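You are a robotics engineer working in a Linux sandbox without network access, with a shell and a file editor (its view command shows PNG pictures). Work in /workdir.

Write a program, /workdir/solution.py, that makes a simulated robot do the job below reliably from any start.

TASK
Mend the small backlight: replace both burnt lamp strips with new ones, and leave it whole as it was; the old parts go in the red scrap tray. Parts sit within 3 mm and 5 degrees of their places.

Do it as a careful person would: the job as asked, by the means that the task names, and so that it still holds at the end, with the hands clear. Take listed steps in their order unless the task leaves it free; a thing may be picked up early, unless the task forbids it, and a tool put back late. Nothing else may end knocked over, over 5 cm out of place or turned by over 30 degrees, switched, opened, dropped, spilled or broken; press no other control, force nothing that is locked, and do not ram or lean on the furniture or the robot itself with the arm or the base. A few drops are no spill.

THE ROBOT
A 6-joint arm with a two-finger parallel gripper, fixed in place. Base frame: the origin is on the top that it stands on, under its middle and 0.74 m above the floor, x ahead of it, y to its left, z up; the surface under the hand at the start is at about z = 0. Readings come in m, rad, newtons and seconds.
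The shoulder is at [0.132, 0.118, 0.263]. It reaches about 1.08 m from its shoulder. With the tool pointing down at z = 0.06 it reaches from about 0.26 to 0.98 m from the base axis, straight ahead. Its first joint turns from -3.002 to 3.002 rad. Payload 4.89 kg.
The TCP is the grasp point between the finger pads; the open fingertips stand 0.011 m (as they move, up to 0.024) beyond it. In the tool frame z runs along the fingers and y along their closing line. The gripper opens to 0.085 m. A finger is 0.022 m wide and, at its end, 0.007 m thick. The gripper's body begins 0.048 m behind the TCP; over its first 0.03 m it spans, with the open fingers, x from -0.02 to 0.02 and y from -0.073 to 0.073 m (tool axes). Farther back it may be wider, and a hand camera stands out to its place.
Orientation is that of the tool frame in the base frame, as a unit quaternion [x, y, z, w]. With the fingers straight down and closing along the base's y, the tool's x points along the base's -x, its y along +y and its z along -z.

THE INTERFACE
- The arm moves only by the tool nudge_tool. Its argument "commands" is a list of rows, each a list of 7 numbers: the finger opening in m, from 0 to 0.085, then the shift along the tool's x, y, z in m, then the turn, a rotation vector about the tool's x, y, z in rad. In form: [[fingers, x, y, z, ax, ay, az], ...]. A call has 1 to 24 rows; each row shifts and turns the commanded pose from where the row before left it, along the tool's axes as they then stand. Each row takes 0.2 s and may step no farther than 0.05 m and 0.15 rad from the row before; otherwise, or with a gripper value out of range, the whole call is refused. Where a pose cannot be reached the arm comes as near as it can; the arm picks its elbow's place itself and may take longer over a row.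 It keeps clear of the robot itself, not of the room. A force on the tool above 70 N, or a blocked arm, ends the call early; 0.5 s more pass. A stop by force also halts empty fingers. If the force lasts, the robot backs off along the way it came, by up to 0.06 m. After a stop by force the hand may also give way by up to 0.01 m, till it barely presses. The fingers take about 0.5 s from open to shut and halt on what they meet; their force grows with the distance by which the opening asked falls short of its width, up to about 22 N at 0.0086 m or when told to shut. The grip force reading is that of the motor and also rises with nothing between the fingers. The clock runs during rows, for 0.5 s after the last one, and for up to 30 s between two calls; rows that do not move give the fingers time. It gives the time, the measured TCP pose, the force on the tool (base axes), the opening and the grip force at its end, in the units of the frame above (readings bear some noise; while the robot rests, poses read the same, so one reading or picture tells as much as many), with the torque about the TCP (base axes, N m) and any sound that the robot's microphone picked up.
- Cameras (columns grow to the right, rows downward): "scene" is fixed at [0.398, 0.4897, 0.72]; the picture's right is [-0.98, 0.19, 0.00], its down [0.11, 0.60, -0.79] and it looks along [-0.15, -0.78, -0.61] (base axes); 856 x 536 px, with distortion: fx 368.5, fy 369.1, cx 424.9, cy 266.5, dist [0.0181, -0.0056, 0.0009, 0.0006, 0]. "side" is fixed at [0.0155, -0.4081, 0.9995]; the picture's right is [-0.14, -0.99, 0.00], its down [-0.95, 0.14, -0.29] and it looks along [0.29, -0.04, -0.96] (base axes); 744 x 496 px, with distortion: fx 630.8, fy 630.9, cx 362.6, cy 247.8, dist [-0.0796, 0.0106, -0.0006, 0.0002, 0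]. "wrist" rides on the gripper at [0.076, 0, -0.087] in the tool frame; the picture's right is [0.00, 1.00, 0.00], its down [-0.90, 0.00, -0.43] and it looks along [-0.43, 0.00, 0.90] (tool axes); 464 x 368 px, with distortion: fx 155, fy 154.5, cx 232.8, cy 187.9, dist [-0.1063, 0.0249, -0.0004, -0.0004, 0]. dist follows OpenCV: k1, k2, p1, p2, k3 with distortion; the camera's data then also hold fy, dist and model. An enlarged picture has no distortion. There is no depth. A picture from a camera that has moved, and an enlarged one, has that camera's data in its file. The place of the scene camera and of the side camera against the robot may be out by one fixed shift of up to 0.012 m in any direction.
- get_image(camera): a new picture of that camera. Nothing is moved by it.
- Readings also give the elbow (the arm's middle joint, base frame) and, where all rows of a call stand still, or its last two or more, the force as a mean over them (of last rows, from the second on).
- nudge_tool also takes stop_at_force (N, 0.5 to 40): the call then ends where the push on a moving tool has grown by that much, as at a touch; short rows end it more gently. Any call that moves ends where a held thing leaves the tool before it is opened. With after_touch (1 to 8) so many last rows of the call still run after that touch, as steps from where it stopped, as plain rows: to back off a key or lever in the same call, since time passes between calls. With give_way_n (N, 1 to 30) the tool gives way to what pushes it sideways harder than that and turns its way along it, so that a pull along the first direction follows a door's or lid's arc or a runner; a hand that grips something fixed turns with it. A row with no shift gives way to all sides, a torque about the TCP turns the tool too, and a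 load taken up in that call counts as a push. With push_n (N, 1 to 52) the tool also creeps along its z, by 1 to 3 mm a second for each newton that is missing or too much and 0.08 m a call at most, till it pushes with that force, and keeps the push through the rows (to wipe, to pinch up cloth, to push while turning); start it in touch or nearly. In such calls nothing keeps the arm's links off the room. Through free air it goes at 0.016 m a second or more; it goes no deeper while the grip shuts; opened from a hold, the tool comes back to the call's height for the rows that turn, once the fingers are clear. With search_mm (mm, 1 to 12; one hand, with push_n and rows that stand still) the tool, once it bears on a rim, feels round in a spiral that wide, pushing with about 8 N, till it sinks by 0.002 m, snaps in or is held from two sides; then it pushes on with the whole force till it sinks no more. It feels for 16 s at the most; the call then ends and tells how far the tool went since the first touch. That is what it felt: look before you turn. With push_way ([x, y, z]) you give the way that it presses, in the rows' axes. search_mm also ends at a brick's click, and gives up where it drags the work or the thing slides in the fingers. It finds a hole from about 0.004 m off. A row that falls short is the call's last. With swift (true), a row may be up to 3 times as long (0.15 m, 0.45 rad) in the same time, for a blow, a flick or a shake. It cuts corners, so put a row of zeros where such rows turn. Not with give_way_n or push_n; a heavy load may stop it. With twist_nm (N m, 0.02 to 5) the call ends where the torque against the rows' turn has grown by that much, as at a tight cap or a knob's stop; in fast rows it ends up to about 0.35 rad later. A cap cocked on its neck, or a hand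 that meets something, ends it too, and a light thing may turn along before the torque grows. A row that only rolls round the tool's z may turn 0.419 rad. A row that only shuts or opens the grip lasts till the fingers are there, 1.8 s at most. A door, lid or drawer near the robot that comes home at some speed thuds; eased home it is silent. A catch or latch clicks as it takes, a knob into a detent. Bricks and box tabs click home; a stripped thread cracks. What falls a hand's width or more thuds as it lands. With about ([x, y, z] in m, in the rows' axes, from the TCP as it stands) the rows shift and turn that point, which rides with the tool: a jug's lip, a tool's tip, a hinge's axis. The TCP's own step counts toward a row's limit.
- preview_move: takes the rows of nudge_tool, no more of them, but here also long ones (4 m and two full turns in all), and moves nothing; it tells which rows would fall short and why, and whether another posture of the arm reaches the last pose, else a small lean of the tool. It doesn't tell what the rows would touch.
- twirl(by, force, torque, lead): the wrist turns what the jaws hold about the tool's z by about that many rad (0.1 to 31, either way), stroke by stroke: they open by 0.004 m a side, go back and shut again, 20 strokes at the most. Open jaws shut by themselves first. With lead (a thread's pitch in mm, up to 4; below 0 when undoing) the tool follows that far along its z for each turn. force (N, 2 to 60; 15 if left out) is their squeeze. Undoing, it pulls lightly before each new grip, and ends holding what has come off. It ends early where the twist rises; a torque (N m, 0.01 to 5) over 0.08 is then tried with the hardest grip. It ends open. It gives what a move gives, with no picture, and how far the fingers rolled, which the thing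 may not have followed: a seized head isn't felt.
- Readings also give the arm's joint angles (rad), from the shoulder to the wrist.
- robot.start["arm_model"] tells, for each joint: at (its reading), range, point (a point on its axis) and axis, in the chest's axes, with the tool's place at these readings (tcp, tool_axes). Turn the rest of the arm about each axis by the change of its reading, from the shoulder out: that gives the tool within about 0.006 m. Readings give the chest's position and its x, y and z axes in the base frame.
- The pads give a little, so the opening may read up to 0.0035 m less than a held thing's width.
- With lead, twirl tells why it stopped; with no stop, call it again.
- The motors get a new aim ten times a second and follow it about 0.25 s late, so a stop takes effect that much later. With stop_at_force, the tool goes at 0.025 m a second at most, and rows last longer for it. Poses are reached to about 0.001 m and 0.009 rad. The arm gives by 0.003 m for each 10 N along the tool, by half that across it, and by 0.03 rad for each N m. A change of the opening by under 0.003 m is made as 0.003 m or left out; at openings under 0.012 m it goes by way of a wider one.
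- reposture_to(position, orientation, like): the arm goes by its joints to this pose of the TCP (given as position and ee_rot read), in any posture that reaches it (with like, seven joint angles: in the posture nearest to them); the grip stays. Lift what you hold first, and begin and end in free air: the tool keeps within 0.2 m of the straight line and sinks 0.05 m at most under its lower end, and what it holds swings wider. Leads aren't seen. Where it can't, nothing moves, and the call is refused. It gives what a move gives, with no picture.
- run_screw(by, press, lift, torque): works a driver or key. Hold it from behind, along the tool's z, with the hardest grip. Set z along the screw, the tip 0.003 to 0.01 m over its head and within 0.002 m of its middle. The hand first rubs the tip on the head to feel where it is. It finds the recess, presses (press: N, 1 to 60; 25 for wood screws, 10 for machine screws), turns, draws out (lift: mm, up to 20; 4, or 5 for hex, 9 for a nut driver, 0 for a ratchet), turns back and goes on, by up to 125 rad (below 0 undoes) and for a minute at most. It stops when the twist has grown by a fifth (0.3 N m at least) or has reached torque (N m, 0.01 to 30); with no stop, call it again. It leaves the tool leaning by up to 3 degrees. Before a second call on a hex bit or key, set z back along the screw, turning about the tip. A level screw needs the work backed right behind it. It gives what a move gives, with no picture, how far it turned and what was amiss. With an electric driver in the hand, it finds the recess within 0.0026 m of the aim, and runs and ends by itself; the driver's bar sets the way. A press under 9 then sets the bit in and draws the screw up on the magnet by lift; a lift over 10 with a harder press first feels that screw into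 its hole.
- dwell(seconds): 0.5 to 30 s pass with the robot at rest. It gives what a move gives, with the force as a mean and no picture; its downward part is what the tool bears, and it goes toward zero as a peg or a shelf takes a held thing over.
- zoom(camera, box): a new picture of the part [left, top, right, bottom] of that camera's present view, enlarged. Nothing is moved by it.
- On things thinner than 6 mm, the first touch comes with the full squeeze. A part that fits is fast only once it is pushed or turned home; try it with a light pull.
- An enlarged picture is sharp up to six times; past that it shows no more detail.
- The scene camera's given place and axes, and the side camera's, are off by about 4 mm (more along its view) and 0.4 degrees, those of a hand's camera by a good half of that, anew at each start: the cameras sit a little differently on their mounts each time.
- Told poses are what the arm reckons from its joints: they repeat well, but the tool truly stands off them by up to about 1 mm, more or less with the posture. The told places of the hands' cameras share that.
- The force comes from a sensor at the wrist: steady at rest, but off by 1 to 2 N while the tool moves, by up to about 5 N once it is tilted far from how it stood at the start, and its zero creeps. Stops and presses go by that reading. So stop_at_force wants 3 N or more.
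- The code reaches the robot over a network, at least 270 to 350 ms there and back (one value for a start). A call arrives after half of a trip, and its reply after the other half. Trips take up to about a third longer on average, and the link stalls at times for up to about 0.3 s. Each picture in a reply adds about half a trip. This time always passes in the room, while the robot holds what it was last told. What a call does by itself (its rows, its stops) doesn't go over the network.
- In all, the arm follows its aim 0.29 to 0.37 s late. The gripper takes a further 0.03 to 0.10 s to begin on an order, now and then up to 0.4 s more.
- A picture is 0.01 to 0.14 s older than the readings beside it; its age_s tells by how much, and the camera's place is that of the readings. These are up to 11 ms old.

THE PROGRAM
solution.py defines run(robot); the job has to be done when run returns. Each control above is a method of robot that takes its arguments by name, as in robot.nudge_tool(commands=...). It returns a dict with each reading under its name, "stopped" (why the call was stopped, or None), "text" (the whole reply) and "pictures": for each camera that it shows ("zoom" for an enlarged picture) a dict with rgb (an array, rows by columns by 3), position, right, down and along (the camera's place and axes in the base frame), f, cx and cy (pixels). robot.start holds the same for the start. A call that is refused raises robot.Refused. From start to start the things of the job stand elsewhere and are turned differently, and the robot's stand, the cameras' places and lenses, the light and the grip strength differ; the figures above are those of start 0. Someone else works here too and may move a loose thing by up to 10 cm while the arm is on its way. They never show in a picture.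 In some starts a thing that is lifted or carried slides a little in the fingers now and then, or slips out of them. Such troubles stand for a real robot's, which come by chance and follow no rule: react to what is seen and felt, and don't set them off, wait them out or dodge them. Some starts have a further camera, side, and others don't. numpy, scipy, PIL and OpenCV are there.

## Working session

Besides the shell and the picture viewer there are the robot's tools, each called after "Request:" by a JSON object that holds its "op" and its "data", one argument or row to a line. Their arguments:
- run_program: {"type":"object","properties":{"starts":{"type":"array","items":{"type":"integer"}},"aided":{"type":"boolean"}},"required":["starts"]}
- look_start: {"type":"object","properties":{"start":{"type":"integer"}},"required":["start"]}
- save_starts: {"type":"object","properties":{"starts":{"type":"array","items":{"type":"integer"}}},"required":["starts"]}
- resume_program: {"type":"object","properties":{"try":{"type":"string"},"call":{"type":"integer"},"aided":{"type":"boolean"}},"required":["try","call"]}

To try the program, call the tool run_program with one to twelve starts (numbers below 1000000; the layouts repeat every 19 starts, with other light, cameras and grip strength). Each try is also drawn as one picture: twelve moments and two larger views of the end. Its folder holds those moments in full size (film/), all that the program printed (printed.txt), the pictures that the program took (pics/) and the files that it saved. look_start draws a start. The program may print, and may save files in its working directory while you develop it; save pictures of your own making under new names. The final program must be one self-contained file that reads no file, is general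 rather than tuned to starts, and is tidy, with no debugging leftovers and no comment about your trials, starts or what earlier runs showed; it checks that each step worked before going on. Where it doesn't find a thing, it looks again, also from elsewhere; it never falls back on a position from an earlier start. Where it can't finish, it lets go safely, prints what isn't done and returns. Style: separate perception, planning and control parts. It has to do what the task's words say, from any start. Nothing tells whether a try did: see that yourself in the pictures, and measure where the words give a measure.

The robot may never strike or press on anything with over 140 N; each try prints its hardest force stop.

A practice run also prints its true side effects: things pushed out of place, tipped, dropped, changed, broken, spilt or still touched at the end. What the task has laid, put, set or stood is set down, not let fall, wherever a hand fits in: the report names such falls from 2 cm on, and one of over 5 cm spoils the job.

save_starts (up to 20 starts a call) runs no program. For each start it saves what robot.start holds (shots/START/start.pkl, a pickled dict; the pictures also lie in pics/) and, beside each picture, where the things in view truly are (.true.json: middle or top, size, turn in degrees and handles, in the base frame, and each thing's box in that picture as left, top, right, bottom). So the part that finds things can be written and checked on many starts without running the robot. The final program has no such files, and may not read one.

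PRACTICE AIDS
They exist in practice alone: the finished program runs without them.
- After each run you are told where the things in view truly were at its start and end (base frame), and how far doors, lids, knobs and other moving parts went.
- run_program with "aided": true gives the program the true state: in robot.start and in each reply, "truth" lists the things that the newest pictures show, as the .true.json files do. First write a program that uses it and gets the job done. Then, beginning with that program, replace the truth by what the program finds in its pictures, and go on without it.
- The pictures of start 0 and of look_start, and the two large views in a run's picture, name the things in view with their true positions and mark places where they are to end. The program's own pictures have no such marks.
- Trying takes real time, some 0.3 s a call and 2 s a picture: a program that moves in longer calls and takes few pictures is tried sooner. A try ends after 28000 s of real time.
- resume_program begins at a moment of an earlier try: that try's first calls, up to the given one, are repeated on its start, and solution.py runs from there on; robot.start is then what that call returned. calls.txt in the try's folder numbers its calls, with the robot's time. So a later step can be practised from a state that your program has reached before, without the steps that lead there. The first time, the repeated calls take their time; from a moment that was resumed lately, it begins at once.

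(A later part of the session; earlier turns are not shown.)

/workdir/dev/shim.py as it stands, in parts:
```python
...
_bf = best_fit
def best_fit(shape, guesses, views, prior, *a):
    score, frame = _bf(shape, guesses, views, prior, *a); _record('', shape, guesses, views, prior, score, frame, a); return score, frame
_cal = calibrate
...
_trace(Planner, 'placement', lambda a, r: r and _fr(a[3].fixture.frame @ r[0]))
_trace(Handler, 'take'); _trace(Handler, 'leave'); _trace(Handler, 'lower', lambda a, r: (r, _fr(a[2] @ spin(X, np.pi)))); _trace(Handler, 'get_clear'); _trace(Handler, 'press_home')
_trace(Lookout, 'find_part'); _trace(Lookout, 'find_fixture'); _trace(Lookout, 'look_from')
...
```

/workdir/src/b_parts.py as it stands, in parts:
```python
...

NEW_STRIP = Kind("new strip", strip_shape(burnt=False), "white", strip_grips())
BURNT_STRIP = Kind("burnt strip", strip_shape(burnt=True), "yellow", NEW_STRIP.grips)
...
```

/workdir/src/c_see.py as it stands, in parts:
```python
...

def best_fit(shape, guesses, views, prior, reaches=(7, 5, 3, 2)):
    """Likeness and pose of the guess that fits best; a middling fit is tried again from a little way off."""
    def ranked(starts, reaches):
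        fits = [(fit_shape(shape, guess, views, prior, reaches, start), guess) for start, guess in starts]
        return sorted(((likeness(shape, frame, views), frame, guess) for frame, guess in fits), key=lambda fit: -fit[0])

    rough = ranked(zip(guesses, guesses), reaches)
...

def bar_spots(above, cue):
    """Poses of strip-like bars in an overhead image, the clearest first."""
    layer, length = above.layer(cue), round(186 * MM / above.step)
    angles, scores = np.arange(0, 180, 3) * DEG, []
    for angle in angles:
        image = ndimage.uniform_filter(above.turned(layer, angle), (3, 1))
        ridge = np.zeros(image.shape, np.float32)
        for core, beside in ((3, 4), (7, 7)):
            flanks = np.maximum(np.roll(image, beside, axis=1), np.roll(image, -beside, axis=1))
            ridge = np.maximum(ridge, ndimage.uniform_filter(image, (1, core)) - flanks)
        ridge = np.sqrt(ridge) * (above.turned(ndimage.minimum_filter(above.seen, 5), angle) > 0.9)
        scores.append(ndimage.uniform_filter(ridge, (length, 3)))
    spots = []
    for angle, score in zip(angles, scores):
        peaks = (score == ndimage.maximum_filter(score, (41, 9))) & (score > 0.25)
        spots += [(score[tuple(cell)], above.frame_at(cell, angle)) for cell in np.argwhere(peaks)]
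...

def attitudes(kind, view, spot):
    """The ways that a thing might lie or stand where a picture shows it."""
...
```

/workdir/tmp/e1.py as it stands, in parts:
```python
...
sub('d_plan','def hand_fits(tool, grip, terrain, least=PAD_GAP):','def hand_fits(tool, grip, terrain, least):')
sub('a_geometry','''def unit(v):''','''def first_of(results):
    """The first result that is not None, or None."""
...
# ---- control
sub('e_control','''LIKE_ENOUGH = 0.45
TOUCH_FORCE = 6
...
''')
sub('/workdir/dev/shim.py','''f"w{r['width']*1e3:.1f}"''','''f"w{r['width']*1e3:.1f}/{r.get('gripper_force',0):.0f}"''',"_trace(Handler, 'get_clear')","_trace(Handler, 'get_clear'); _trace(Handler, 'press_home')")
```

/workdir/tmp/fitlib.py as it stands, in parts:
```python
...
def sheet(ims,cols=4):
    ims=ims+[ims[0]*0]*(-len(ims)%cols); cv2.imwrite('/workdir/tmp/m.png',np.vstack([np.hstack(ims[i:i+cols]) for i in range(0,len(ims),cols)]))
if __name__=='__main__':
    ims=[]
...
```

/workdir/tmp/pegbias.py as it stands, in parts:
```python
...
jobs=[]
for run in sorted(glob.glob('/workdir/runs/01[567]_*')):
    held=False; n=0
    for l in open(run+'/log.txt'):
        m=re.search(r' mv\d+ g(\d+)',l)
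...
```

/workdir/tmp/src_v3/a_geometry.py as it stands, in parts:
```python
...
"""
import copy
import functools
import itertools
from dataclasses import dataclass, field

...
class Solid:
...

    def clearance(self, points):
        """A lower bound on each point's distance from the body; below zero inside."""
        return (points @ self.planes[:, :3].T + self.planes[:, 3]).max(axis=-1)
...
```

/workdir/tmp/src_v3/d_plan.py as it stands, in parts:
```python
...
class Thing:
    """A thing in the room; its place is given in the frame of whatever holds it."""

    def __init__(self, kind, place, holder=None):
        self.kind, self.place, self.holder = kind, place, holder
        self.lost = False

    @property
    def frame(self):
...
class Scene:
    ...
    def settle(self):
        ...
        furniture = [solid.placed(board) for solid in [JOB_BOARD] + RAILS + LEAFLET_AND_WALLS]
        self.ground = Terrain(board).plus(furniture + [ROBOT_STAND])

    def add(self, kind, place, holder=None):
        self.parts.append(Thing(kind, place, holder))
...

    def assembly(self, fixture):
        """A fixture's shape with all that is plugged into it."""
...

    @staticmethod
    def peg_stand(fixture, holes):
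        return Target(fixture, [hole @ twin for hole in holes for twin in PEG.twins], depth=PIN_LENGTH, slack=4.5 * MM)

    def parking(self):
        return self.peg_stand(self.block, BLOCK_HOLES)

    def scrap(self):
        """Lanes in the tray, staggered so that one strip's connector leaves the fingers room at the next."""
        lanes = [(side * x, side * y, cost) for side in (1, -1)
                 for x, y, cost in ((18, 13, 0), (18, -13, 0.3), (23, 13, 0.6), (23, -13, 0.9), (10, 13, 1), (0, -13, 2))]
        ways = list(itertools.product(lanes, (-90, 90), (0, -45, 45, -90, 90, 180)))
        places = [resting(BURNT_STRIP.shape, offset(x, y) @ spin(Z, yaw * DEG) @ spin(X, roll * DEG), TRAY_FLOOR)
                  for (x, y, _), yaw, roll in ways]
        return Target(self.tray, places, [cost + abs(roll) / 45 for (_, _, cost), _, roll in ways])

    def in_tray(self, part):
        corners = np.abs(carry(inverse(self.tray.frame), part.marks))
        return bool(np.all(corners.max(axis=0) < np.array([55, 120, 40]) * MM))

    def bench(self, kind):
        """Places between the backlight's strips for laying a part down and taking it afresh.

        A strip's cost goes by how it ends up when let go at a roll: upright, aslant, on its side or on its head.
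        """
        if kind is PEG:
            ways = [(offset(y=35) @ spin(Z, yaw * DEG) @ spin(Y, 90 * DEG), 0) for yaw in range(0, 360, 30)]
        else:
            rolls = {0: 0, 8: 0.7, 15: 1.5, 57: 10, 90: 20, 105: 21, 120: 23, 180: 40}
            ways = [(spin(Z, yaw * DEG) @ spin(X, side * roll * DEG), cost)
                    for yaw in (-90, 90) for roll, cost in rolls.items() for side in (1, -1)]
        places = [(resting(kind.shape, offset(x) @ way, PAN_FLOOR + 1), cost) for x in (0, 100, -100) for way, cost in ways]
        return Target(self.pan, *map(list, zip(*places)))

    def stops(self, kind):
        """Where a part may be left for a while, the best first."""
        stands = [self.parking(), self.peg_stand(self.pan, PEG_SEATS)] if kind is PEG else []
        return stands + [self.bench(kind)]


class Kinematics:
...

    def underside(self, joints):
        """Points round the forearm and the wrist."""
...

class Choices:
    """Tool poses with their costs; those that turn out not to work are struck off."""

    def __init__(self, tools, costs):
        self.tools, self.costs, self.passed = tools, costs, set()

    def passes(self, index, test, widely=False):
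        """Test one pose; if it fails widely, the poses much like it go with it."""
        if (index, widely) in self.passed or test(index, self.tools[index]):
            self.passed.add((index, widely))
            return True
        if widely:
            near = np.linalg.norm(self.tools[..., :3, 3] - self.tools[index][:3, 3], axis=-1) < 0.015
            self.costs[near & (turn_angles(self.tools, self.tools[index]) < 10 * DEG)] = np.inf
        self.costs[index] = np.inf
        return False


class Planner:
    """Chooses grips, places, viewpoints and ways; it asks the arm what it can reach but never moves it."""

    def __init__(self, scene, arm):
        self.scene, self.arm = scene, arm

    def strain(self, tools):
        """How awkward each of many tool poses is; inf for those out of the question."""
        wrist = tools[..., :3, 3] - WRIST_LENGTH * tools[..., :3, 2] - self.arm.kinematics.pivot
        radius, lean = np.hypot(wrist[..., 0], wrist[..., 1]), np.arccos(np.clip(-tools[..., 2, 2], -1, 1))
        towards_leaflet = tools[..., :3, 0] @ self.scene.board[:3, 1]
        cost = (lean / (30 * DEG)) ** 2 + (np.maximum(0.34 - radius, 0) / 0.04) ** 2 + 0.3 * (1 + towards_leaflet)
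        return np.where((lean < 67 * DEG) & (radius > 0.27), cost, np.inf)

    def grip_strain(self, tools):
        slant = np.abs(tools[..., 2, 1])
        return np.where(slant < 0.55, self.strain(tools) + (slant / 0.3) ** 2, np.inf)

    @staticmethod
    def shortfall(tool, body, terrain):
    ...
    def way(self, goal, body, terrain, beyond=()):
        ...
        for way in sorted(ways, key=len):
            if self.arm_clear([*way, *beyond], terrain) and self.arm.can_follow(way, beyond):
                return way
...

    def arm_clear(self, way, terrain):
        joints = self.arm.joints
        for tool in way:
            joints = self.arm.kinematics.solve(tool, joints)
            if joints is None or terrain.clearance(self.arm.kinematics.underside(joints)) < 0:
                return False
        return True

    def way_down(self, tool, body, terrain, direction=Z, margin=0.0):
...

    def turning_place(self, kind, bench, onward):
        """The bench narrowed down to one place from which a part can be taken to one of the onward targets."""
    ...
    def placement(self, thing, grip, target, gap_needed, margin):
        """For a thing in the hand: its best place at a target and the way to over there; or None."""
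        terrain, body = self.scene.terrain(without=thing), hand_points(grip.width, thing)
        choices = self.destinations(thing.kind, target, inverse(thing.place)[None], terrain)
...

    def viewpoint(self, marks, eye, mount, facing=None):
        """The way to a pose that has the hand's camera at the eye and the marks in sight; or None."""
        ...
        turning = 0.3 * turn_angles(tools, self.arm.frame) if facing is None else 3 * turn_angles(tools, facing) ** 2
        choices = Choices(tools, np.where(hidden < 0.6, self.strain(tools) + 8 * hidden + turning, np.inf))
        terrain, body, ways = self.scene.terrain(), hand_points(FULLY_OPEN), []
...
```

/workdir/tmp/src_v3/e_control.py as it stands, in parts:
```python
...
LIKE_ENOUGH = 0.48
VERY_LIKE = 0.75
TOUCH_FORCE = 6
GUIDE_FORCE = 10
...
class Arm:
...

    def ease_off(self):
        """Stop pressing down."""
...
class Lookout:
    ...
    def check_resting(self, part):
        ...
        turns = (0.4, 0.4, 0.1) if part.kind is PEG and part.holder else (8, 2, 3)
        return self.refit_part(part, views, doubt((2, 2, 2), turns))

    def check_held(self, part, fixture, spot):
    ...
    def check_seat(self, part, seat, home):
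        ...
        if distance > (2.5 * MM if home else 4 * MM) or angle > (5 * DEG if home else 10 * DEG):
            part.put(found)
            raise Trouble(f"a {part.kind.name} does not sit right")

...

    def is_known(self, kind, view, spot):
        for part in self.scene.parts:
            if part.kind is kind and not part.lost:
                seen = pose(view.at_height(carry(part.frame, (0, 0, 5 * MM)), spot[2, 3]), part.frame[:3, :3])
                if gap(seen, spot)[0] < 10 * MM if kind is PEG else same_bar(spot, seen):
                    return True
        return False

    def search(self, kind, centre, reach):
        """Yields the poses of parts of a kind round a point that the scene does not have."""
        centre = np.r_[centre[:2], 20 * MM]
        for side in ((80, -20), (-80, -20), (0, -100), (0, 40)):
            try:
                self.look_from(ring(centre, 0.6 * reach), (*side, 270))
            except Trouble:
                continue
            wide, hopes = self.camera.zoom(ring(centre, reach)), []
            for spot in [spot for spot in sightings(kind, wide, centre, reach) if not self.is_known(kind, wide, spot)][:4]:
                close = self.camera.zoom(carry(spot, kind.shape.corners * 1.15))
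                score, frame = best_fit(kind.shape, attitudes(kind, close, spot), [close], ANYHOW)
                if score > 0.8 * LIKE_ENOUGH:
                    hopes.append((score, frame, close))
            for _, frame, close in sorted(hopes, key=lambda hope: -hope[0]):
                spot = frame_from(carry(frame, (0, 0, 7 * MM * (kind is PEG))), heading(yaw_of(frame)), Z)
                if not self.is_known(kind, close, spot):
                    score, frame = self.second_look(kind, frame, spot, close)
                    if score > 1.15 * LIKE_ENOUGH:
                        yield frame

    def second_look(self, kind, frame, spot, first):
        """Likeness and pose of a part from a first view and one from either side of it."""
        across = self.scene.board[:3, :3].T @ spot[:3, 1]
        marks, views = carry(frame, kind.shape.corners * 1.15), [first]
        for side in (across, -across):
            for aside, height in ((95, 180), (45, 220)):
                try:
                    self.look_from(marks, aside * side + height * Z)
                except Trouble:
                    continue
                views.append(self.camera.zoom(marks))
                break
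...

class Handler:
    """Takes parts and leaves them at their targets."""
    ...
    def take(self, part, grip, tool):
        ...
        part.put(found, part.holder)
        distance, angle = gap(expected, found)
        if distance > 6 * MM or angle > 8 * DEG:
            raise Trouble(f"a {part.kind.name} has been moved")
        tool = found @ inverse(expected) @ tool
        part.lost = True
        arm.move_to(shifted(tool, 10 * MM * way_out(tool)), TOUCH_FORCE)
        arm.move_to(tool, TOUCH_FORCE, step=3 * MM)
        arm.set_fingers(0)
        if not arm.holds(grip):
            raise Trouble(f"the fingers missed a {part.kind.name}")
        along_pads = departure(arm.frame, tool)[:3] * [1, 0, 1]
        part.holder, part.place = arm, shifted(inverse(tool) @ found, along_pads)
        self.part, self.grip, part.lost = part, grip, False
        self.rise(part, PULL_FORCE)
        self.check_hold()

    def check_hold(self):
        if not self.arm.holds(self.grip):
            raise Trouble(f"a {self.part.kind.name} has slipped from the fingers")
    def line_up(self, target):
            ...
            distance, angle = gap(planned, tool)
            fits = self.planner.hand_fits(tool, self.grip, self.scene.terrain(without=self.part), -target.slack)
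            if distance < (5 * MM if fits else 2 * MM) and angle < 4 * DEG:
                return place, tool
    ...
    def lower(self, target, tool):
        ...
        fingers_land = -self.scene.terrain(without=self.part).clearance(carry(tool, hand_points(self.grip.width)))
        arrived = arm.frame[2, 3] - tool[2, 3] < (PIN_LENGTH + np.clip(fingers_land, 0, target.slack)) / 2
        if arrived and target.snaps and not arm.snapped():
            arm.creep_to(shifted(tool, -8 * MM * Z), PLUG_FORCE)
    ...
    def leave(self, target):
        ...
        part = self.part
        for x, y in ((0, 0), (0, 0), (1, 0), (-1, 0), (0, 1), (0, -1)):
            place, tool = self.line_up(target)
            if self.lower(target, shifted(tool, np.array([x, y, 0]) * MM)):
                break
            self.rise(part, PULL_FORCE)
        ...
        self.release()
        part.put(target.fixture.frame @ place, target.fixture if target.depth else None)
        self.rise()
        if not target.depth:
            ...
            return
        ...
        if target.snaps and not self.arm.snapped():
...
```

```bash
cd /workdir && ls runs/017_start96/pics | sed -n '60,64p'; cat > tmp/t9.py <<'E'
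import sys,json; sys.path.insert(0,'/workdir/tmp')
from fitlib import *
run='/workdir/runs/017_start96/pics/'
board=pose([.192,-.52,0])@spin(Z,-90*DEG); ims=[]
files=sorted(glob.glob(run+'*zoom.png'))
import re
calls=[int(l.split()[0]) for l in open(run+'../calls.txt') if 'zoom' in l]
for c in (340,347,354,361):
    f=files[calls.index(c)]; p=json.load(open(f[:-4]+'.json')); p['rgb']=cv2.imread(f)[:,:,::-1]; v=View(p); ims.append(cv2.resize(cv2.imread(f),(464,374)))
    sp=sightings(NEW_STRIP,v,carry(board,(-.006,0,.02)),.17)
    print(c,len(sp),[(i,(carry(inverse(board),s[:3,3])[:2]*1e3).round().tolist(),round(yaw_of(s)/DEG)) for i,s in enumerate(sp) if abs(carry(inverse(board),s[:3,3])[0])<.025 and abs(np.sin(yaw_of(s)))<.3])
sheet(ims)
E
python3 tmp/t9.py
```

```text
165_zoom.png
173_zoom.json
173_zoom.png
174_zoom.json
174_zoom.png
340 20 []
347 24 [(9, [4.0, 2.0], 0), (20, [-22.0, 10.0], 0)]
354 21 [(19, [12.0, -17.0], 12), (20, [-20.0, 4.0], 0)]
361 19 [(17, [24.0, 4.0], 0), (18, [-20.0, 12.0], 0)]
```

View /workdir/tmp/m.png

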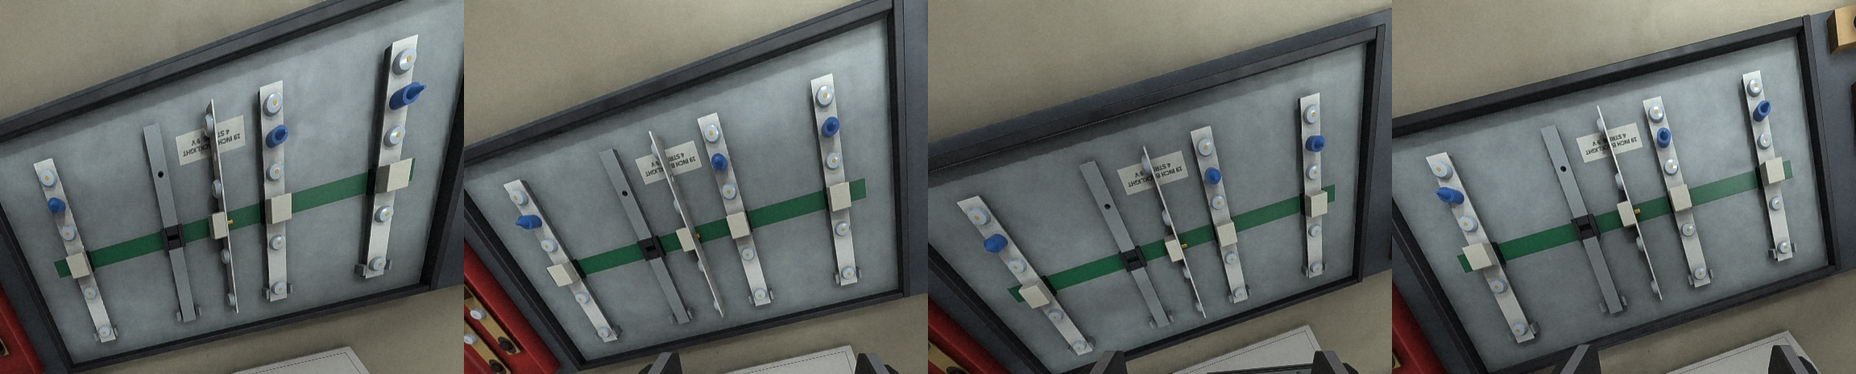

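```bash
cd /workdir && cat > tmp/sightbench.py <<'E'
import sys,json,re; sys.path.insert(0,'/workdir/tmp')
from fitlib import *
from multiprocessing import Pool
def cases():
    out=[]
    for run in sorted(glob.glob('/workdir/runs/01[567]_*')+glob.glob('/workdir/runs/02*_*')):
        if not os.path.exists(run+'/log.txt'): continue
        L=open(run+'/log.txt').read().split('\n'); files=sorted(glob.glob(run+'/pics/*zoom.png'))
        calls=[int(l.split()[0]) for l in open(run+'/calls.txt') if 'zoom' in l]
        for i,l in enumerate(L):
            m=re.search(r'#(\d+) +sightings',l); m2=m and re.search(r'fit(\d+)  (new strip|burnt strip)',L[i+1])
            if m2: out.append((run,files[calls.index(int(m.group(1)))],int(m2.group(1)),m2.group(2)))
    return out
def one(c):
    run,f,k,name=c; p=json.load(open(f[:-4]+'.json')); p['rgb']=cv2.imread(f)[:,:,::-1]; v=View(p)
    truth={}
    for j in range(max(k-3,0),k+1):
        for t in pickle.load(open(f'{run}/fit{j:03d}.pkl','rb'))['truth'] if j==k else []:
            if 'strip' in t['name'] and 'centre' in t: truth[tuple(t['centre'])]=t
    want='white' if name=='new strip' else 'burnt'
    mine=[t for t in truth.values() if want in t['name']]
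    pan=pickle.load(open(f'{run}/fit000.pkl','rb'))['frame']
    seated=lambda t: abs(t['centre'][2]-.025)<.0015 and min(np.linalg.norm(np.array(t['centre'])[:2]-(pan@s)[:2,3]) for s in STRIP_SEATS)<.004
    centre=v.at_height(v.frame[:3,3]+v.frame[:3,2],.02); res=[]
    loose=[t for t in mine if not seated(t) and v.sees(np.array([t['centre']]),30)[0]]
    if not loose: return []
    sp=sightings(KINDS[name],v,centre,.22)
    sp=[s for s in sp if not any(same_bar(s,pose(v.at_height(carry(pan@q,(0,0,.005)),.02),(pan@q)[:3,:3])) for q in STRIP_SEATS)]
    for t in loose:
        c=v.at_height(np.array(t['centre']),.02)
        hit=[i for i,s in enumerate(sp) if np.all(np.abs(carry(inverse(s),c)[:2])<[.012,.010])]
        res.append((os.path.basename(run),k,want,hit[0] if hit else 99))
    return res
if __name__=='__main__':
    with Pool(2) as p: R=sum(p.map(one,cases()),[])
    r=np.array([x[3] for x in R]); print(len(r),'top2',(r<2).sum(),'top4',(r<4).sum(),'top6',(r<6).sum())
    print(' '.join(f'{x[0][1:3]}_{x[0][9:]}:{x[1]}{x[2][0]}={x[3]}' for x in R if x[3]>=4))
E
time python3 tmp/sightbench.py
```

```text
84 top2 55 top4 68 top6 70
15_30:53w=99 16_40:33w=5 16_40:37w=4 16_40:41w=7 16_40:50w=6 16_40:56w=7 16_56:60b=99 16_56:76w=99 17_96:8w=99 17_96:56w=99 17_96:64w=99 17_96:68w=99 17_96:72w=19 17_96:78w=7 17_96:83w=6 17_96:89w=99
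real	0m5.943s
user	0m10.576s
sys	0m0.241s
```

```bash
cd /workdir && python3 - <<'E'
import sys; sys.path.insert(0,'tmp')
from ed import *
between('c_see','def bar_spots(','    spots = []\n','''def bar_spots(above, cue):
    """Poses of strip-like bars in an overhead image, the clearest first; a strip on edge shows as a thin line."""
    layer, fifth = above.layer(cue), round(186 * MM / 5 / above.step)
    angles, scores = np.arange(0, 180, 2) * DEG, []
    for angle in angles:
        image = ndimage.uniform_filter(above.turned(layer, angle), (3, 1))
        ridge = np.zeros(image.shape, np.float32)
        for core, beside, gain in ((1, 2, G1), (3, 4, 1), (7, 7, 1)):
            flanks = np.maximum(np.roll(image, beside, axis=1), np.roll(image, -beside, axis=1))
            ridge = np.maximum(ridge, gain * (ndimage.uniform_filter(image, (1, core)) - flanks))
        ridge = np.sqrt(ridge) * (above.turned(ndimage.minimum_filter(above.seen, 5), angle) > 0.9)
        ridge = ndimage.uniform_filter(ndimage.maximum_filter(ridge, (1, MW)), (fifth, UW))
        fifths = np.array([np.roll(ridge, k * fifth, axis=0) for k in range(-2, 3)])
        scores.append(fifths.mean(axis=0) - SD * fifths.std(axis=0))
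''')
sub('c_see','def bar_spots(','import os\nG1,MW,UW,SD,TH=eval(os.environ["P"])\ndef bar_spots(','(score > 0.25)','(score > TH)')
E
for P in "0,1,3,0,.25" "0,1,3,1,.1" "2,1,3,0,.2" "2,2,1,1,.1" "2,2,2,0.7,.1" "3,2,2,0.7,.1" "1.5,2,2,1.5,.05"; do echo "P=$P"; P=$P python3 tmp/sightbench.py; done
```

```text
P=0,1,3,0,.25
84 top2 67 top4 70 top6 71
15_30:53w=99 16_40:41w=6 16_40:50w=6 16_40:56w=5 16_42:1w=99 16_56:60b=99 16_56:76w=99 17_175:1w=99 17_96:8w=99 17_96:56w=99 17_96:64w=99 17_96:68w=99 17_96:72w=9 17_96:89w=99
P=0,1,3,1,.1
84 top2 68 top4 72 top6 74
15_30:53w=99 16_40:37w=99 16_40:41w=4 16_42:1w=99 16_56:76w=99 17_175:1w=99 17_96:8w=99 17_96:56w=99 17_96:64w=99 17_96:68w=6 17_96:72w=29 17_96:89w=5
P=2,1,3,0,.2
84 top2 78 top4 80 top6 80
16_42:1w=99 16_56:76w=99 17_175:1w=99 17_96:8w=10
P=2,2,1,1,.1
84 top2 79 top4 79 top6 79
16_42:1w=99 16_56:76w=99 17_175:1w=99 17_96:8w=45 17_96:72w=80
P=2,2,2,0.7,.1
84 top2 78 top4 78 top6 78
16_42:1w=99 16_56:76w=99 17_110:1w=99 17_175:1w=99 17_96:8w=52 17_96:72w=55
P=3,2,2,0.7,.1
84 top2 77 top4 77 top6 77
15_25:1w=99 16_42:1w=99 16_56:76w=99 17_110:1w=99 17_175:1w=99 17_96:8w=47 17_96:72w=9
P=1.5,2,2,1.5,.05
84 top2 78 top4 78 top6 78
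15_20:9w=54 16_56:76w=99 17_110:1w=26 17_175:1w=99 17_96:8w=48 17_96:72w=32
```

```bash
cd /workdir && python3 - <<'E'
import sys; sys.path.insert(0,'tmp')
from ed import *
sub('c_see','import os\nG1,MW,UW,SD,TH=eval(os.environ["P"])\n','','(score > TH)','(score > 0.2)','(1, 2, G1)','(1, 2, 2)',
'''        ridge = ndimage.uniform_filter(ndimage.maximum_filter(ridge, (1, MW)), (fifth, UW))
        fifths = np.array([np.roll(ridge, k * fifth, axis=0) for k in range(-2, 3)])
        scores.append(fifths.mean(axis=0) - SD * fifths.std(axis=0))
''','''        scores.append(ndimage.uniform_filter(ridge, (length, 3)))
''','layer, fifth = above.layer(cue), round(186 * MM / 5 / above.step)','layer, length = above.layer(cue), round(186 * MM / above.step)')
sub('/workdir/tmp/sightbench.py',"        res.append(","        if not hit: print(os.path.basename(run),k,[(i,carry(inverse(s),c)[:2]*1e3) for i,s in enumerate(sp) if np.linalg.norm(s[:3,3]-c)<.07],t['centre'])\n        res.append(")
E
python3 tmp/sightbench.py
```

```text
016_start56 76 [(3, array([ 5.4, 63.9]))] [0.317, -0.19, 0.022]
84 top2 57 top4 78 top6 82
16_56:66b=5 16_56:76w=99 17_96:8w=19 17_96:64w=5 17_96:68w=4 17_96:89w=4
```

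```bash
cd /workdir && python3 - <<'E'
import sys; sys.path.insert(0,'tmp')
from ed import *
sub('c_see','ndimage.uniform_filter(ridge, (length, 3))','ndimage.uniform_filter(ridge, (length, 3), mode="constant")')
E
python3 tmp/sightbench.py; grep -n "fit076" -B3 runs/016_start56/log.txt | cut -c1-200
```

```text
015_start32 1 [(1, array([22.3, -3.1])), (2, array([16.1, 46.5])), (3, array([  6.5, -20.1])), (9, array([29.3,  6.6])), (10, array([24.5,  5.9]))] [0.343, -0.141, 0.014]
016_start42 1 [(1, array([44.4, -1.3])), (2, array([  0.3, -47.6])), (4, array([ 41.5, -21.1])), (10, array([40.9,  2.8])), (11, array([-15.4,  38.4])), (13, array([41.6,  6.2]))] [0.856, -0.319, 0.015]
016_start56 76 [(1, array([ 5.4, 63.9]))] [0.317, -0.19, 0.022]
017_start175 1 [(1, array([42. , -0.1])), (2, array([ -0.8, -45. ])), (5, array([ 37.9, -19. ])), (10, array([37.4,  6.8])), (12, array([-15.8,  40.8]))] [0.856, -0.319, 0.015]
015_start23 1 [(1, array([15.5,  0.4])), (2, array([ -0.8, -43. ])), (7, array([24.2,  7.1])), (8, array([ 25.6, -17.9]))] [0.856, -0.319, 0.015]
017_start137 1 [(1, array([14.8,  2.2])), (2, array([  0. , -43.2])), (7, array([ 31.4, -16. ])), (8, array([19.9,  9. ]))] [0.856, -0.319, 0.015]
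84 top2 75 top4 77 top6 77
15_23:1w=99 15_32:1w=99 16_42:1w=99 16_56:76w=99 17_137:1w=99 17_175:1w=99 17_96:8w=9
397- 570.3 #375   mv8 g85 f- [-94.1 59.8 203.9 | yaw -90.1 pitch 0.1 roll -0.2] F [-0.1  0.   0.2] w85.2/0  
398- 570.3 #375 look_from  cpu0.1
399- 570.3 #376 sightings ['[-331.4 30.3 20.0 | yaw -93.0', '[-13.0 170.7 20.0 | yaw -177.0', '[-337.5 157.9 20.0 | yaw 96.0', '[-48.5 0.0 20.0 | yaw 90.0', '[18.4 -127.4 20.0 | yaw -171.0', '[-176.6 
400: 570.3 #377  fit076  new strip n96 like 0.22 [-7.7 177.5 12.4 | yaw 0.8 pitch -0.9 roll 176.2] moved [2.7 0.2 2.4] [  -3.5 -179.    -6. ] truth-est [-176.5   43.    14.5]
```

```bash
cd /workdir && python3 - <<'E'
import sys; sys.path.insert(0,'tmp')
from ed import *
sub('c_see','''def best_fit(shape, guesses, views, prior, reaches=(7, 5, 3, 2)):''','''def best_fit(shape, guesses, views, prior, reaches=(7, 5, 3, 2), possible=lambda frame: True):''',
'''        return sorted(((likeness(shape, frame, views), frame, guess) for frame, guess in fits), key=lambda fit: -fit[0])
''','''        rated = [(possible(frame) * likeness(shape, frame, views), frame, guess) for frame, guess in fits]
        return sorted(rated, key=lambda fit: -fit[0])
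''')
sub('d_plan','''        self.lost = False

''','''        self.lost, self.misses = False, []

''',
'''    """A thing in the room; its place is given in the frame of whatever holds it."""''',
'''    """A thing in the room; its place is given in the frame of whatever holds it.

    misses are the poses of the tool from which taking it has failed.
    """''',
'''    def clearance(self, points):
        """The least height''','''    def widened(self, by):
        """A copy with everything made wider all round, or narrower for a length below zero."""
        grown, size = copy.copy(self), 2 * round(abs(by) / self.STEP) + 1
        grown.heights = (ndimage.maximum_filter if by > 0 else ndimage.minimum_filter)(self.heights, size)
        return grown

    def clearance(self, points):
        """The least height''',
'''        self.ground = Terrain(board).plus(furniture + [ROBOT_STAND])
''','''        self.ground = Terrain(board).plus(furniture + [ROBOT_STAND])
        self.floors = Terrain(board).plus([furniture[0], PAN.shape.solids[0].placed(board)]).widened(-5 * MM)
''',
'''    def assembly(self, fixture):''','''    def could_lie(self, kind, frame):
        return self.floors.clearance(carry(frame, kind.shape.corners)) > -4 * MM

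    def assembly(self, fixture):''',
'''[cost + abs(roll) / 45 for (_, _, cost), _, roll in ways])''','''[cost + abs(roll) / 45 for (_, _, cost), _, roll in ways], slack=7 * MM)''',
'''        places = [(resting(kind.shape, offset(x) @ way, PAN_FLOOR + 1), cost) for x in (0, 100, -100) for way, cost in ways]
''','''        floor = PAN_FLOOR if kind is PEG else PAN_FLOOR + 1
        places = [(resting(kind.shape, offset(x) @ way, floor), cost) for x in (0, 100, -100) for way, cost in ways]
''',
'''    def underside(self, joints):''','''    def has_reserve(self, joints):
        """Whether the elbow can still stretch, and the wrist roll either way."""
        return joints[2] > 0.5 and np.abs(joints[-1] - self.limits[-1]).min() > 0.06

    def underside(self, joints):''',
'''            if self.arm_clear([*way, *beyond], terrain) and''','''            if self.arm_clear(way, beyond, terrain) and''',
'''    def arm_clear(self, way, terrain):
        joints = self.arm.joints
        for tool in way:
            joints = self.arm.kinematics.solve(tool, joints)
            if joints is None or terrain.clearance(self.arm.kinematics.underside(joints)) < 0:
                return False
        return True
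''','''    def arm_clear(self, way, beyond, terrain):
        joints, kinematics = self.arm.joints, self.arm.kinematics
        for count, tool in enumerate([*way, *beyond], 1):
            joints = kinematics.solve(tool, joints)
            if (joints is None or terrain.clearance(kinematics.underside(joints)) < 0
                    or count >= len(way) and not kinematics.has_reserve(joints)):
                return False
        return True
''')
between('d_plan','class Choices:','class Planner:','''class Choices:
    """Tool poses with their costs. What takes long to find out is asked only of poses that come out best so far.

    surcharge gives a pose's further cost and route the way to it, or None; both take its index and the pose.
    """

    def __init__(self, tools, costs, surcharge, route):
        self.tools, self.costs, self.surcharge, self.route = tools, costs, surcharge, route
        self.charged, self.ways = set(), {}

    def keeps_cost(self, index):
        extra = 0 if index in self.charged else self.surcharge(index, self.tools[index])
        self.charged.add(index)
        self.costs[index] += extra
        return extra == 0

    def has_way(self, index):
        """A pose without a way to it is struck off, and with it those that are much the same to the arm."""
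        tool = self.tools[index]
        if index not in self.ways:
            self.ways[index] = self.route(index, tool)
        if self.ways[index] is None:
            apart = self.tools[..., :3, 3] - tool[:3, 3]
            near = (np.linalg.norm(apart, axis=-1) < 15 * MM) & (np.abs(apart @ unit(tool[:3, 3])) < 4 * MM)
            self.costs[near & (turn_angles(self.tools, tool) < 10 * DEG)] = np.inf
        return self.ways[index] is not None

    def best(self):
        """The index of the best pose that can be reached; or None."""
        while np.isfinite(self.costs.min()) and len(self.ways) < 60:
            index = np.unravel_index(self.costs.argmin(), self.costs.shape)
            if self.keeps_cost(index) and self.has_way(index):
                return index
        return None


''')
between('d_plan','''    @staticmethod
    def hand_fits''','    def turning_place','''    @staticmethod
    def hand_room(tool, grip, terrain):
        return min(terrain.clearance(carry(tool, hand_points(opening))) for opening in (grip.opening, grip.width))

    def grip_choices(self, tools, costs, kind, grips, terrain, least, margin):
        """Choices with a column for each grip; little room under the fingers or beside them adds to the cost."""
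        wider = terrain.widened(2.5 * MM)

        def crowding(index, tool):
            room, room_beside = (self.hand_room(tool, grips[index[1]], ground) for ground in (terrain, wider))
            return max(PAD_GAP - room, 0) / (2 * MM) + 1.5 * (room_beside < min(room, 0) - MM) if room > least else np.inf

        def route(index, tool):
            grip = grips[index[1]]
            return self.way_down(tool, hand_points(grip.opening, Thing(kind, inverse(grip.tool))), terrain, margin=margin)

        return Choices(tools, costs + self.grip_strain(tools), crowding, route)

    def destinations(self, kind, target, grips, terrain, gap_needed, margin):
        """Choices of the tool's pose at a target, with a row for each of its places."""
        frames = target.fixture.frame @ np.array(target.places)
        free = [terrain.clearance(carry(frame, kind.shape.skin)) + target.depth > -1.5 * MM for frame in frames]
        tools, costs = frames[:, None] @ np.array([grip.tool for grip in grips]), np.where(free, target.costs or 0, np.inf)
        return self.grip_choices(tools, costs[:, None], kind, grips, terrain, gap_needed - target.slack, margin)

    def transfer(self, thing, target, gap_needed, margin):
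        """The grip and the tool's pose with which a thing is best taken for a target; or None."""
        kind, terrain = thing.kind, self.scene.terrain(without=thing)
        grips = [grip for grip in kind.grips if grip.firm or not target.snaps]
        takes = (thing.frame @ np.array(kind.twins))[:, None] @ np.array([grip.tool for grip in grips])
        costs = np.array([grip.cost for grip in grips]) + sum(2 * (turn_angles(takes, miss) < 20 * DEG) for miss in thing.misses)
        ends = [self.grip_choices(takes, costs, kind, grips, terrain, gap_needed, margin),
                self.destinations(kind, target, grips, terrain, gap_needed, margin)]
        while True:
            totals = sum(end.costs.min(axis=0) for end in ends)
            column = totals.argmin()
            if np.isinf(totals[column]):
                return None
            best = [(end, (end.costs[:, column].argmin(), column)) for end in ends]
            if all(end.keeps_cost(index) for end, index in best) and all(end.has_way(index) for end, index in best):
                return grips[column], takes[best[0][1]]

''')
between('d_plan','''        terrain, body = self.scene.terrain(without=thing), hand_points(grip.width, thing)''','    def viewpoint','''        as_held = [replace(grip, tool=inverse(thing.place))]
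        choices = self.destinations(thing.kind, target, as_held, self.scene.terrain(without=thing), gap_needed, margin)
        choices.costs += 0.25 * turn_angles(choices.tools, self.arm.frame)
        index = choices.best()
        return index and (target.places[index[0]], choices.ways[index])

''')
between('d_plan','''        choices = Choices(tools, np.where(hidden < 0.6''',None,'''        terrain, body = self.scene.terrain(), hand_points(FULLY_OPEN)
        choices = Choices(tools, np.where(hidden < 0.6, self.strain(tools) + 8 * hidden + turning, np.inf),
                          lambda _, tool: np.inf if self.shortfall(tool, body, terrain) else 0,
                          lambda _, tool: self.way(tool, body, terrain))
        index = choices.best()
        return index and choices.ways[index]
''')
sub('a_geometry','from dataclasses import dataclass, field','from dataclasses import dataclass, field, replace')

sub('e_control','''    def ease_off(self):''','''    def feel_for_hole(self):
        """Bear down lightly and circle till what the fingers hold sinks in."""
        down = self.frame[:3, :3].T @ -Z
        self.read(self.robot.nudge_tool(commands=self.rows(self.aim, [self.aim] * 2), push_n=GUIDE_FORCE,
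                                        push_way=down.tolist(), search_mm=5))
        self.aim = self.frame

    def ease_off(self):''',
'''        return self.refit_part(part, views, doubt((2, 2, 2), turns))
''','''        same_height = doubt((99, 99, 99 if part.holder else 0.3), (99, 99, 99), inverse(part.frame))
        return self.refit_part(part, views, doubt((2, 2, 2), turns) + same_height)
''',
'''            part.put(found)
            raise Trouble(f"a {part.kind.name} does not sit right")''','''            part.lost = True
            raise Trouble(f"a {part.kind.name} does not sit right")''',
'''        distance, angle = gap(expected, found)
        if distance > 6 * MM or angle > 8 * DEG:
            raise Trouble(f"a {part.kind.name} has been moved")
        tool = found @ inverse(expected) @ tool
        part.lost = True
''','''        part.lost = True
        distance, angle = gap(expected, found)
        if distance > 6 * MM or angle > 8 * DEG:
            raise Trouble(f"a {part.kind.name} has been moved")
        tool = found @ inverse(expected) @ tool
        part.misses.append(tool)
''',
'''        self.rise(part, PULL_FORCE)
        self.check_hold()

''','''        self.rise(part, PULL_FORCE)
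        self.check_hold()
        part.misses.clear()

''',
'''            fits = self.planner.hand_fits(tool, self.grip, self.scene.terrain(without=self.part), -target.slack)
''','''            fits = self.planner.hand_room(tool, self.grip, self.scene.terrain(without=self.part)) > -target.slack
''',
'''        arrived = arm.frame[2, 3] - tool[2, 3] < (PIN_LENGTH + np.clip(fingers_land, 0, target.slack)) / 2
''','''        deep_enough = tool[2, 3] + (PIN_LENGTH + np.clip(fingers_land, 0, target.slack)) / 2
        if target.depth and arm.frame[2, 3] > deep_enough:
            arm.feel_for_hole()
            self.check_hold()
            tool = shifted(tool, (arm.frame[:3, 3] - tool[:3, 3]) * [1, 1, 0])
        arrived = arm.frame[2, 3] < deep_enough
''',
'''        for x, y in ((0, 0), (0, 0), (1, 0), (-1, 0), (0, 1), (0, -1)):
            place, tool = self.line_up(target)
            if self.lower(target, shifted(tool, np.array([x, y, 0]) * MM)):
''','''        for _ in range(3):
            place, tool = self.line_up(target)
            if self.lower(target, tool):
''',
'''        part.put(target.fixture.frame @ place, target.fixture if target.depth else None)
        self.rise()
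        if not target.depth:
            part.put(self.lookout.check_resting(part), None if part.kind is PEG else target.fixture)
            return
        self.lookout.check_seat(part, place, home=self.arm.snapped())
        if target.snaps and not self.arm.snapped():
            self.press_home(part)
            self.lookout.check_seat(part, place, home=True)
            if not self.arm.snapped():
                raise Trouble(f"a {part.kind.name} does not snap in")
''','''        part.put(target.fixture.frame @ place, target.fixture if target.depth else None)
        self.rise()
        if target.depth:
            self.seat(part, place, target.snaps)
        elif target.fixture is self.scene.tray:
            part.put(self.lookout.check_resting(part), target.fixture)
        else:
            self.lookout.find_part(part)

    def seat(self, part, place, snaps):
        """See that a part sits right, and press it home if it should have snapped in and has not."""
        self.lookout.check_seat(part, place, home=self.arm.snapped())
        if snaps and not self.arm.snapped():
            self.press_home(part)
            self.lookout.check_seat(part, place, home=True)
            if not self.arm.snapped():
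                raise Trouble(f"a {part.kind.name} does not snap in")
''','VERY_LIKE = 0.75\n','SURELY_LIKE = 0.58\nVERY_LIKE = 0.75\n')
between('e_control','    def is_known(','class Handler:','''    def is_known(self, kind, view, spot):
        for part in self.scene.parts:
            if part.kind is kind and not part.lost:
                seen = pose(view.at_height(carry(part.frame, (0, 0, 5 * MM)), spot[2, 3]), part.frame[:3, :3])
                if gap(seen, spot)[0] < 10 * MM if kind is PEG else same_bar(spot, seen):
                    return True
        return False

    def recognise(self, kind, spot, views, guesses=()):
        """Likeness and pose of a part at a spot in the first view, however it lies."""
        return best_fit(kind.shape, [*guesses, *attitudes(kind, views[0], spot)], views, ANYHOW,
                        possible=functools.partial(self.scene.could_lie, kind))

    def second_look(self, kind, frame, views):
        """A part's pose from the views so far and one from either side; None if it is not there or known already."""
        spot, marks = spot_of(kind, frame), carry(frame, kind.shape.corners * 1.25)
        across, views = self.scene.board[:3, :3].T @ spot[:3, 1], list(views)
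        for side in (0, 1, -1)[len(views):]:
            for aside, height in ((95, 180), (45, 220)):
                with contextlib.suppress(Trouble):
                    self.look_from(marks, aside * side * across + height * Z)
                    views.append(self.camera.zoom(marks))
                    break
        if not views:
            return None
        score, frame = self.recognise(kind, spot, views, [frame])
        return frame if score > SURELY_LIKE and not self.is_known(kind, views[0], spot_of(kind, frame)) else None

    def search(self, kind, centre):
        """Yields the poses of parts of a kind that the scene does not have, looking ever wider round a point."""
        centre = np.r_[centre[:2], 20 * MM]
        for reach, side in itertools.product((0.2, 0.33), ((80, -20), (-80, -20), (0, -100), (0, 40))):
            try:
                self.look_from(ring(centre, 0.6 * reach), (*side, 270))
            except Trouble:
                continue
            wide, hopes = self.camera.zoom(ring(centre, reach)), []
            for spot in [spot for spot in sightings(kind, wide, centre, reach) if not self.is_known(kind, wide, spot)][:5]:
                close = self.camera.zoom(carry(spot, kind.shape.corners * 1.25))
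                hopes.append((*self.recognise(kind, spot, [close]), close))
            for score, frame, close in sorted(hopes, key=lambda hope: -hope[0]):
                if score > 0.8 * LIKE_ENOUGH and not self.is_known(kind, close, spot_of(kind, frame)):
                    frame = self.second_look(kind, frame, [close])
                    if frame is not None:
                        yield frame

    def find_part(self, part):
        """Find a part again that has been moved, has slipped or may have rolled over."""
        part.lost = True
        frame = self.second_look(part.kind, part.frame, [])
        if frame is None:
            frame = first_of(self.search(part.kind, part.frame[:3, 3]))
        if frame is None:
            raise Trouble(f"a {part.kind.name} cannot be found")
        part.put(frame)
        part.lost = False


''')
sub('c_see','''def attitudes(''','''def spot_of(kind, frame):
    """Where a part at a pose would be sighted."""
    return frame_from(carry(frame, (0, 0, 7 * MM if kind is PEG else 0)), heading(yaw_of(frame)), Z)


def attitudes(''')
sub('a_geometry','import copy\n','import contextlib\nimport copy\n')
sub('f_job','''        for reach in (0.2, 0.33):
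            for frame in self.lookout.search(NEW_STRIP, centre, reach):
                spares.append(self.scene.add(NEW_STRIP, frame))
                if len(spares) == 2:
                    return spares
''','''        for frame in self.lookout.search(NEW_STRIP, centre):
            spares.append(self.scene.add(NEW_STRIP, frame))
            if len(spares) == 2:
                return spares
''')
sub('/workdir/dev/shim.py','def best_fit(shape, guesses, views, prior, *a):\n    score, frame = _bf(shape, guesses, views, prior, *a)','def best_fit(shape, guesses, views, prior, *a, **k):\n    score, frame = _bf(shape, guesses, views, prior, *a, **k)',
"_trace(Handler, 'take');","_trace(Arm, 'feel_for_hole'); _trace(Handler, 'take');")
E
sh build.sh; cat tmp/mk.sh; grep -n "search_mm\|push_n\|def nudge" dev/mock.py
```

```text
1846 solution.py
for i in "$@"; do echo "--- $i: $(python3 /workdir/dev/mock.py $i | head -n -10 | tr '\n' ' ' | cut -c1-700)"; cp /workdir/tmp/mock/log.txt /workdir/tmp/mock$i.txt; grep "TROUBLE\|transfer.*None\|backlight', 96" /workdir/tmp/mock$i.txt | sed 's/np.float64//; s/0000000000[0-9]*//; s/  */ /g' | head -12; done
22:    def nudge_tool(s,commands,stop_at_force=None):
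```

```bash
cd /workdir && cat dev/mock.py | head -70 | cut -c1-220; (sh tmp/mk.sh 4 1 ) 2>&1 | cut -c1-400
```

```text
import sys,os,pickle,json
os.makedirs('/workdir/tmp/mock',exist_ok=True); os.chdir('/workdir/tmp/mock'); sys.path.insert(0,'/workdir')
from solution import *
import solution as S
RGB={'white':(200,195,188),'dark':(60,45,35),'black':(20,20,20),'yellow':(170,125,50),'blue':(30,80,170),'red':(140,30,28),'green':(30,85,55),None:(112,114,110)}
class Mock:
    class Refused(Exception): pass
    def __init__(s,i):
        s.start=st=pickle.load(open(f'/workdir/shots/{i}/start.pkl','rb')); s.k=Kinematics(st)
        tr={(t['name'],tuple(t.get('centre',t.get('top')))):t for c in st['pictures'] for t in json.load(open(f'/workdir/shots/{i}/pics/000_{c}.true.json'))['things']}.values()
        t=[t for t in tr if t['name']=='scrap tray'][0]; s.B=B=pose([*t['top'][:2],0])@spin(Z,t['yaw']*DEG)@offset(-305)
        s.parts=[[BURNT_STRIP if j in(0,2) else NEW_STRIP,B@x] for j,x in enumerate(STRIP_SEATS)]+[[PEG,B@x] for x in PEG_SEATS]
        for t in tr:
            if t['name']=='white lamp strip' and t['centre'][2]!=0.025:
                s.parts.append([NEW_STRIP,pose(t['centre'])@spin(Z,(t['yaw']-90)*DEG)@spin(X if t['tilt']>20 else Y,t['tilt']*DEG)@offset(z=-2)])
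        s.T=pose(st['position'],Rotation.from_quat(st['ee_rot']).as_matrix()); s.q=np.array(st['joint angles'])[s.k.used]; s.w=.085; s.held=None; s.t=0
        s.lens=View(st['pictures']['wrist']); s.mount=inverse(s.T)@s.lens.frame; s.slip=np.array([.002,-.001,.001,.003,-.002,.002])
    def reply(s,**k):
        q=np.zeros(7); q[s.k.used]=s.q
        return dict(position=s.T[:3,3],ee_rot=Rotation.from_matrix(s.T[:3,:3]).as_quat(),width=s.w,stopped=None,clock=s.t,contact_force=[0,0,0],**{'joint angles':q},**k)
    def preview_move(s,commands): return dict(text='every row is in reach')
    def nudge_tool(s,commands,stop_at_force=None):
        assert 0<len(commands)<=24; ex={}; json.dumps(commands)
        for c in commands:
            assert np.linalg.norm(c[1:4])<=.05 and np.linalg.norm(c[4:])<=.15 and 0<=c[0]<=.085,c
            s.T=nudged(s.T,np.array(c[1:])); s.q=s.k.solve(s.T,s.q); s.t+=.2; assert s.q is not None
            if c[0]>0:
                if s.held and not any(gap(s.held[1],s.B@x)[0]<.004 for x in STRIP_SEATS+PEG_SEATS) and s.held[0] is not PEG:
                    r=np.arctan2(s.held[1][2,1],s.held[1][2,2]); s.held[1]=resting(s.held[0].shape,s.held[1]@spin(X,np.sign(r)*(0 if abs(r)<.39 else .99 if abs(r)<1.15 else np.pi/2 if abs(r)<2.4 else np.pi)-r),13)
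                s.w=c[0]; s.held=None
            elif not s.held:
                p=min(s.parts,key=lambda p:np.linalg.norm(p[1][:3,3]-carry(s.T,(0,0,.02)))); s.held=p; s.rel=inverse(s.T)@p[1]
                s.w=.013 if p[0] is PEG else .018 if abs(s.rel[1,1])>.7 else .022 if (inverse(s.rel))[2,3]>-.012 else .0032
            if s.held:
                F=s.T@s.rel
                for x in STRIP_SEATS+PEG_SEATS+[BLOCK_PLACE@h for h in BLOCK_HOLES]:
                    d=F[:3,3]-(s.B@x)[:3,3]
                    if np.hypot(*d[:2])<.0015 and d[2]<0: ex=dict(heard='snap'); F=shifted(F,-d[2]*Z)
                s.held[1]=F
        s.t+=.9; return s.reply(**ex)
    def zoom(s,camera,box):
        assert 0<=box[0]<box[2]<=464 and 0<=box[1]<box[3]<=368,box
        a=(np.array(box,float).reshape(2,2)-s.lens.centre)/s.lens.focal; a*=1+.1*(a**2).sum(1,keepdims=True).clip(0,1.5); f=min(np.array([464,374])/(a[1]-a[0])); c=np.array([232,187])-a.mean(0)*f
        told=s.T@s.mount; C=inverse(nudged(told,s.slip)); im=np.zeros((374*3,464*3,3),np.uint8); im[:]=(160,140,105)
        so=[(JOB_BOARD.placed(s.B),SLATE)]+[(x.placed(s.B),(150,115,80)) for x in RAILS]
        for k,F in [(PAN,s.B),(TRAY,s.B@TRAY_PLACE),(BLOCK,s.B@BLOCK_PLACE)]+s.parts:
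            so+=[(x,(45,45,45) if k is PAN and x.colour is None and np.ptp(x.corners[:,2])>.015 else RGB[x.colour]) for x in k.shape.placed(F)]
        so+=[(x,(35,35,35)) for x in finger_shape(round(s.w*1e3)).placed(s.T)[:6]]
        for x,col in sorted(so,key=lambda p:p[0].corners[:,2].mean()):
            L=carry(C,x.corners)
            if L[:,2].min()<.015: continue
            cv2.fillConvexPoly(im,cv2.convexHull((((L[:,:2]/L[:,2:]*f+c)*3+1)*8).clip(-3e5,3e5).astype(np.int32)),col,8,3)
        rgb=cv2.resize(im,(464,374),interpolation=cv2.INTER_AREA); cv2.imwrite('last.png',rgb[:,:,::-1]); s.t+=.5
        return dict(clock=s.t,pictures=dict(zoom=dict(rgb=rgb,position=told[:3,3],right=told[:3,0],down=told[:3,1],along=told[:3,2],f=f,cx=c[0],cy=c[1])))
m=Mock(int(sys.argv[1])); S.run(m)
for k,F in m.parts: print(k.name,S._fr(F))
--- 4: Stopped: a peg cannot be found. Not done: take out the peg of strip 1; scrap the burnt one of strip 1; plug in the new one of strip 1; put back the peg of strip 1; take out the peg of strip 3; scrap the burnt one of strip 3; plug in the new one of strip 3; put back the peg of strip 3; make sure that the burnt strips have stayed in the tray. 
 68.5 #58 leave TROUBLE a peg is not where it was expected
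 152.2 #148 find_part TROUBLE a peg cannot be found
 152.2 #148 bring TROUBLE a peg cannot be found
--- 1: Stopped: a peg cannot be found. Not done: take out the peg of strip 1; scrap the burnt one of strip 1; plug in the new one of strip 1; put back the peg of strip 1; take out the peg of strip 3; scrap the burnt one of strip 3; plug in the new one of strip 3; put back the peg of strip 3; make sure that the burnt strips have stayed in the tray. 
 62.9 #62 take TROUBLE a peg is not where it was expected
 105.5 #111 find_part TROUBLE a peg cannot be found
 105.5 #111 bring TROUBLE a peg cannot be found
```

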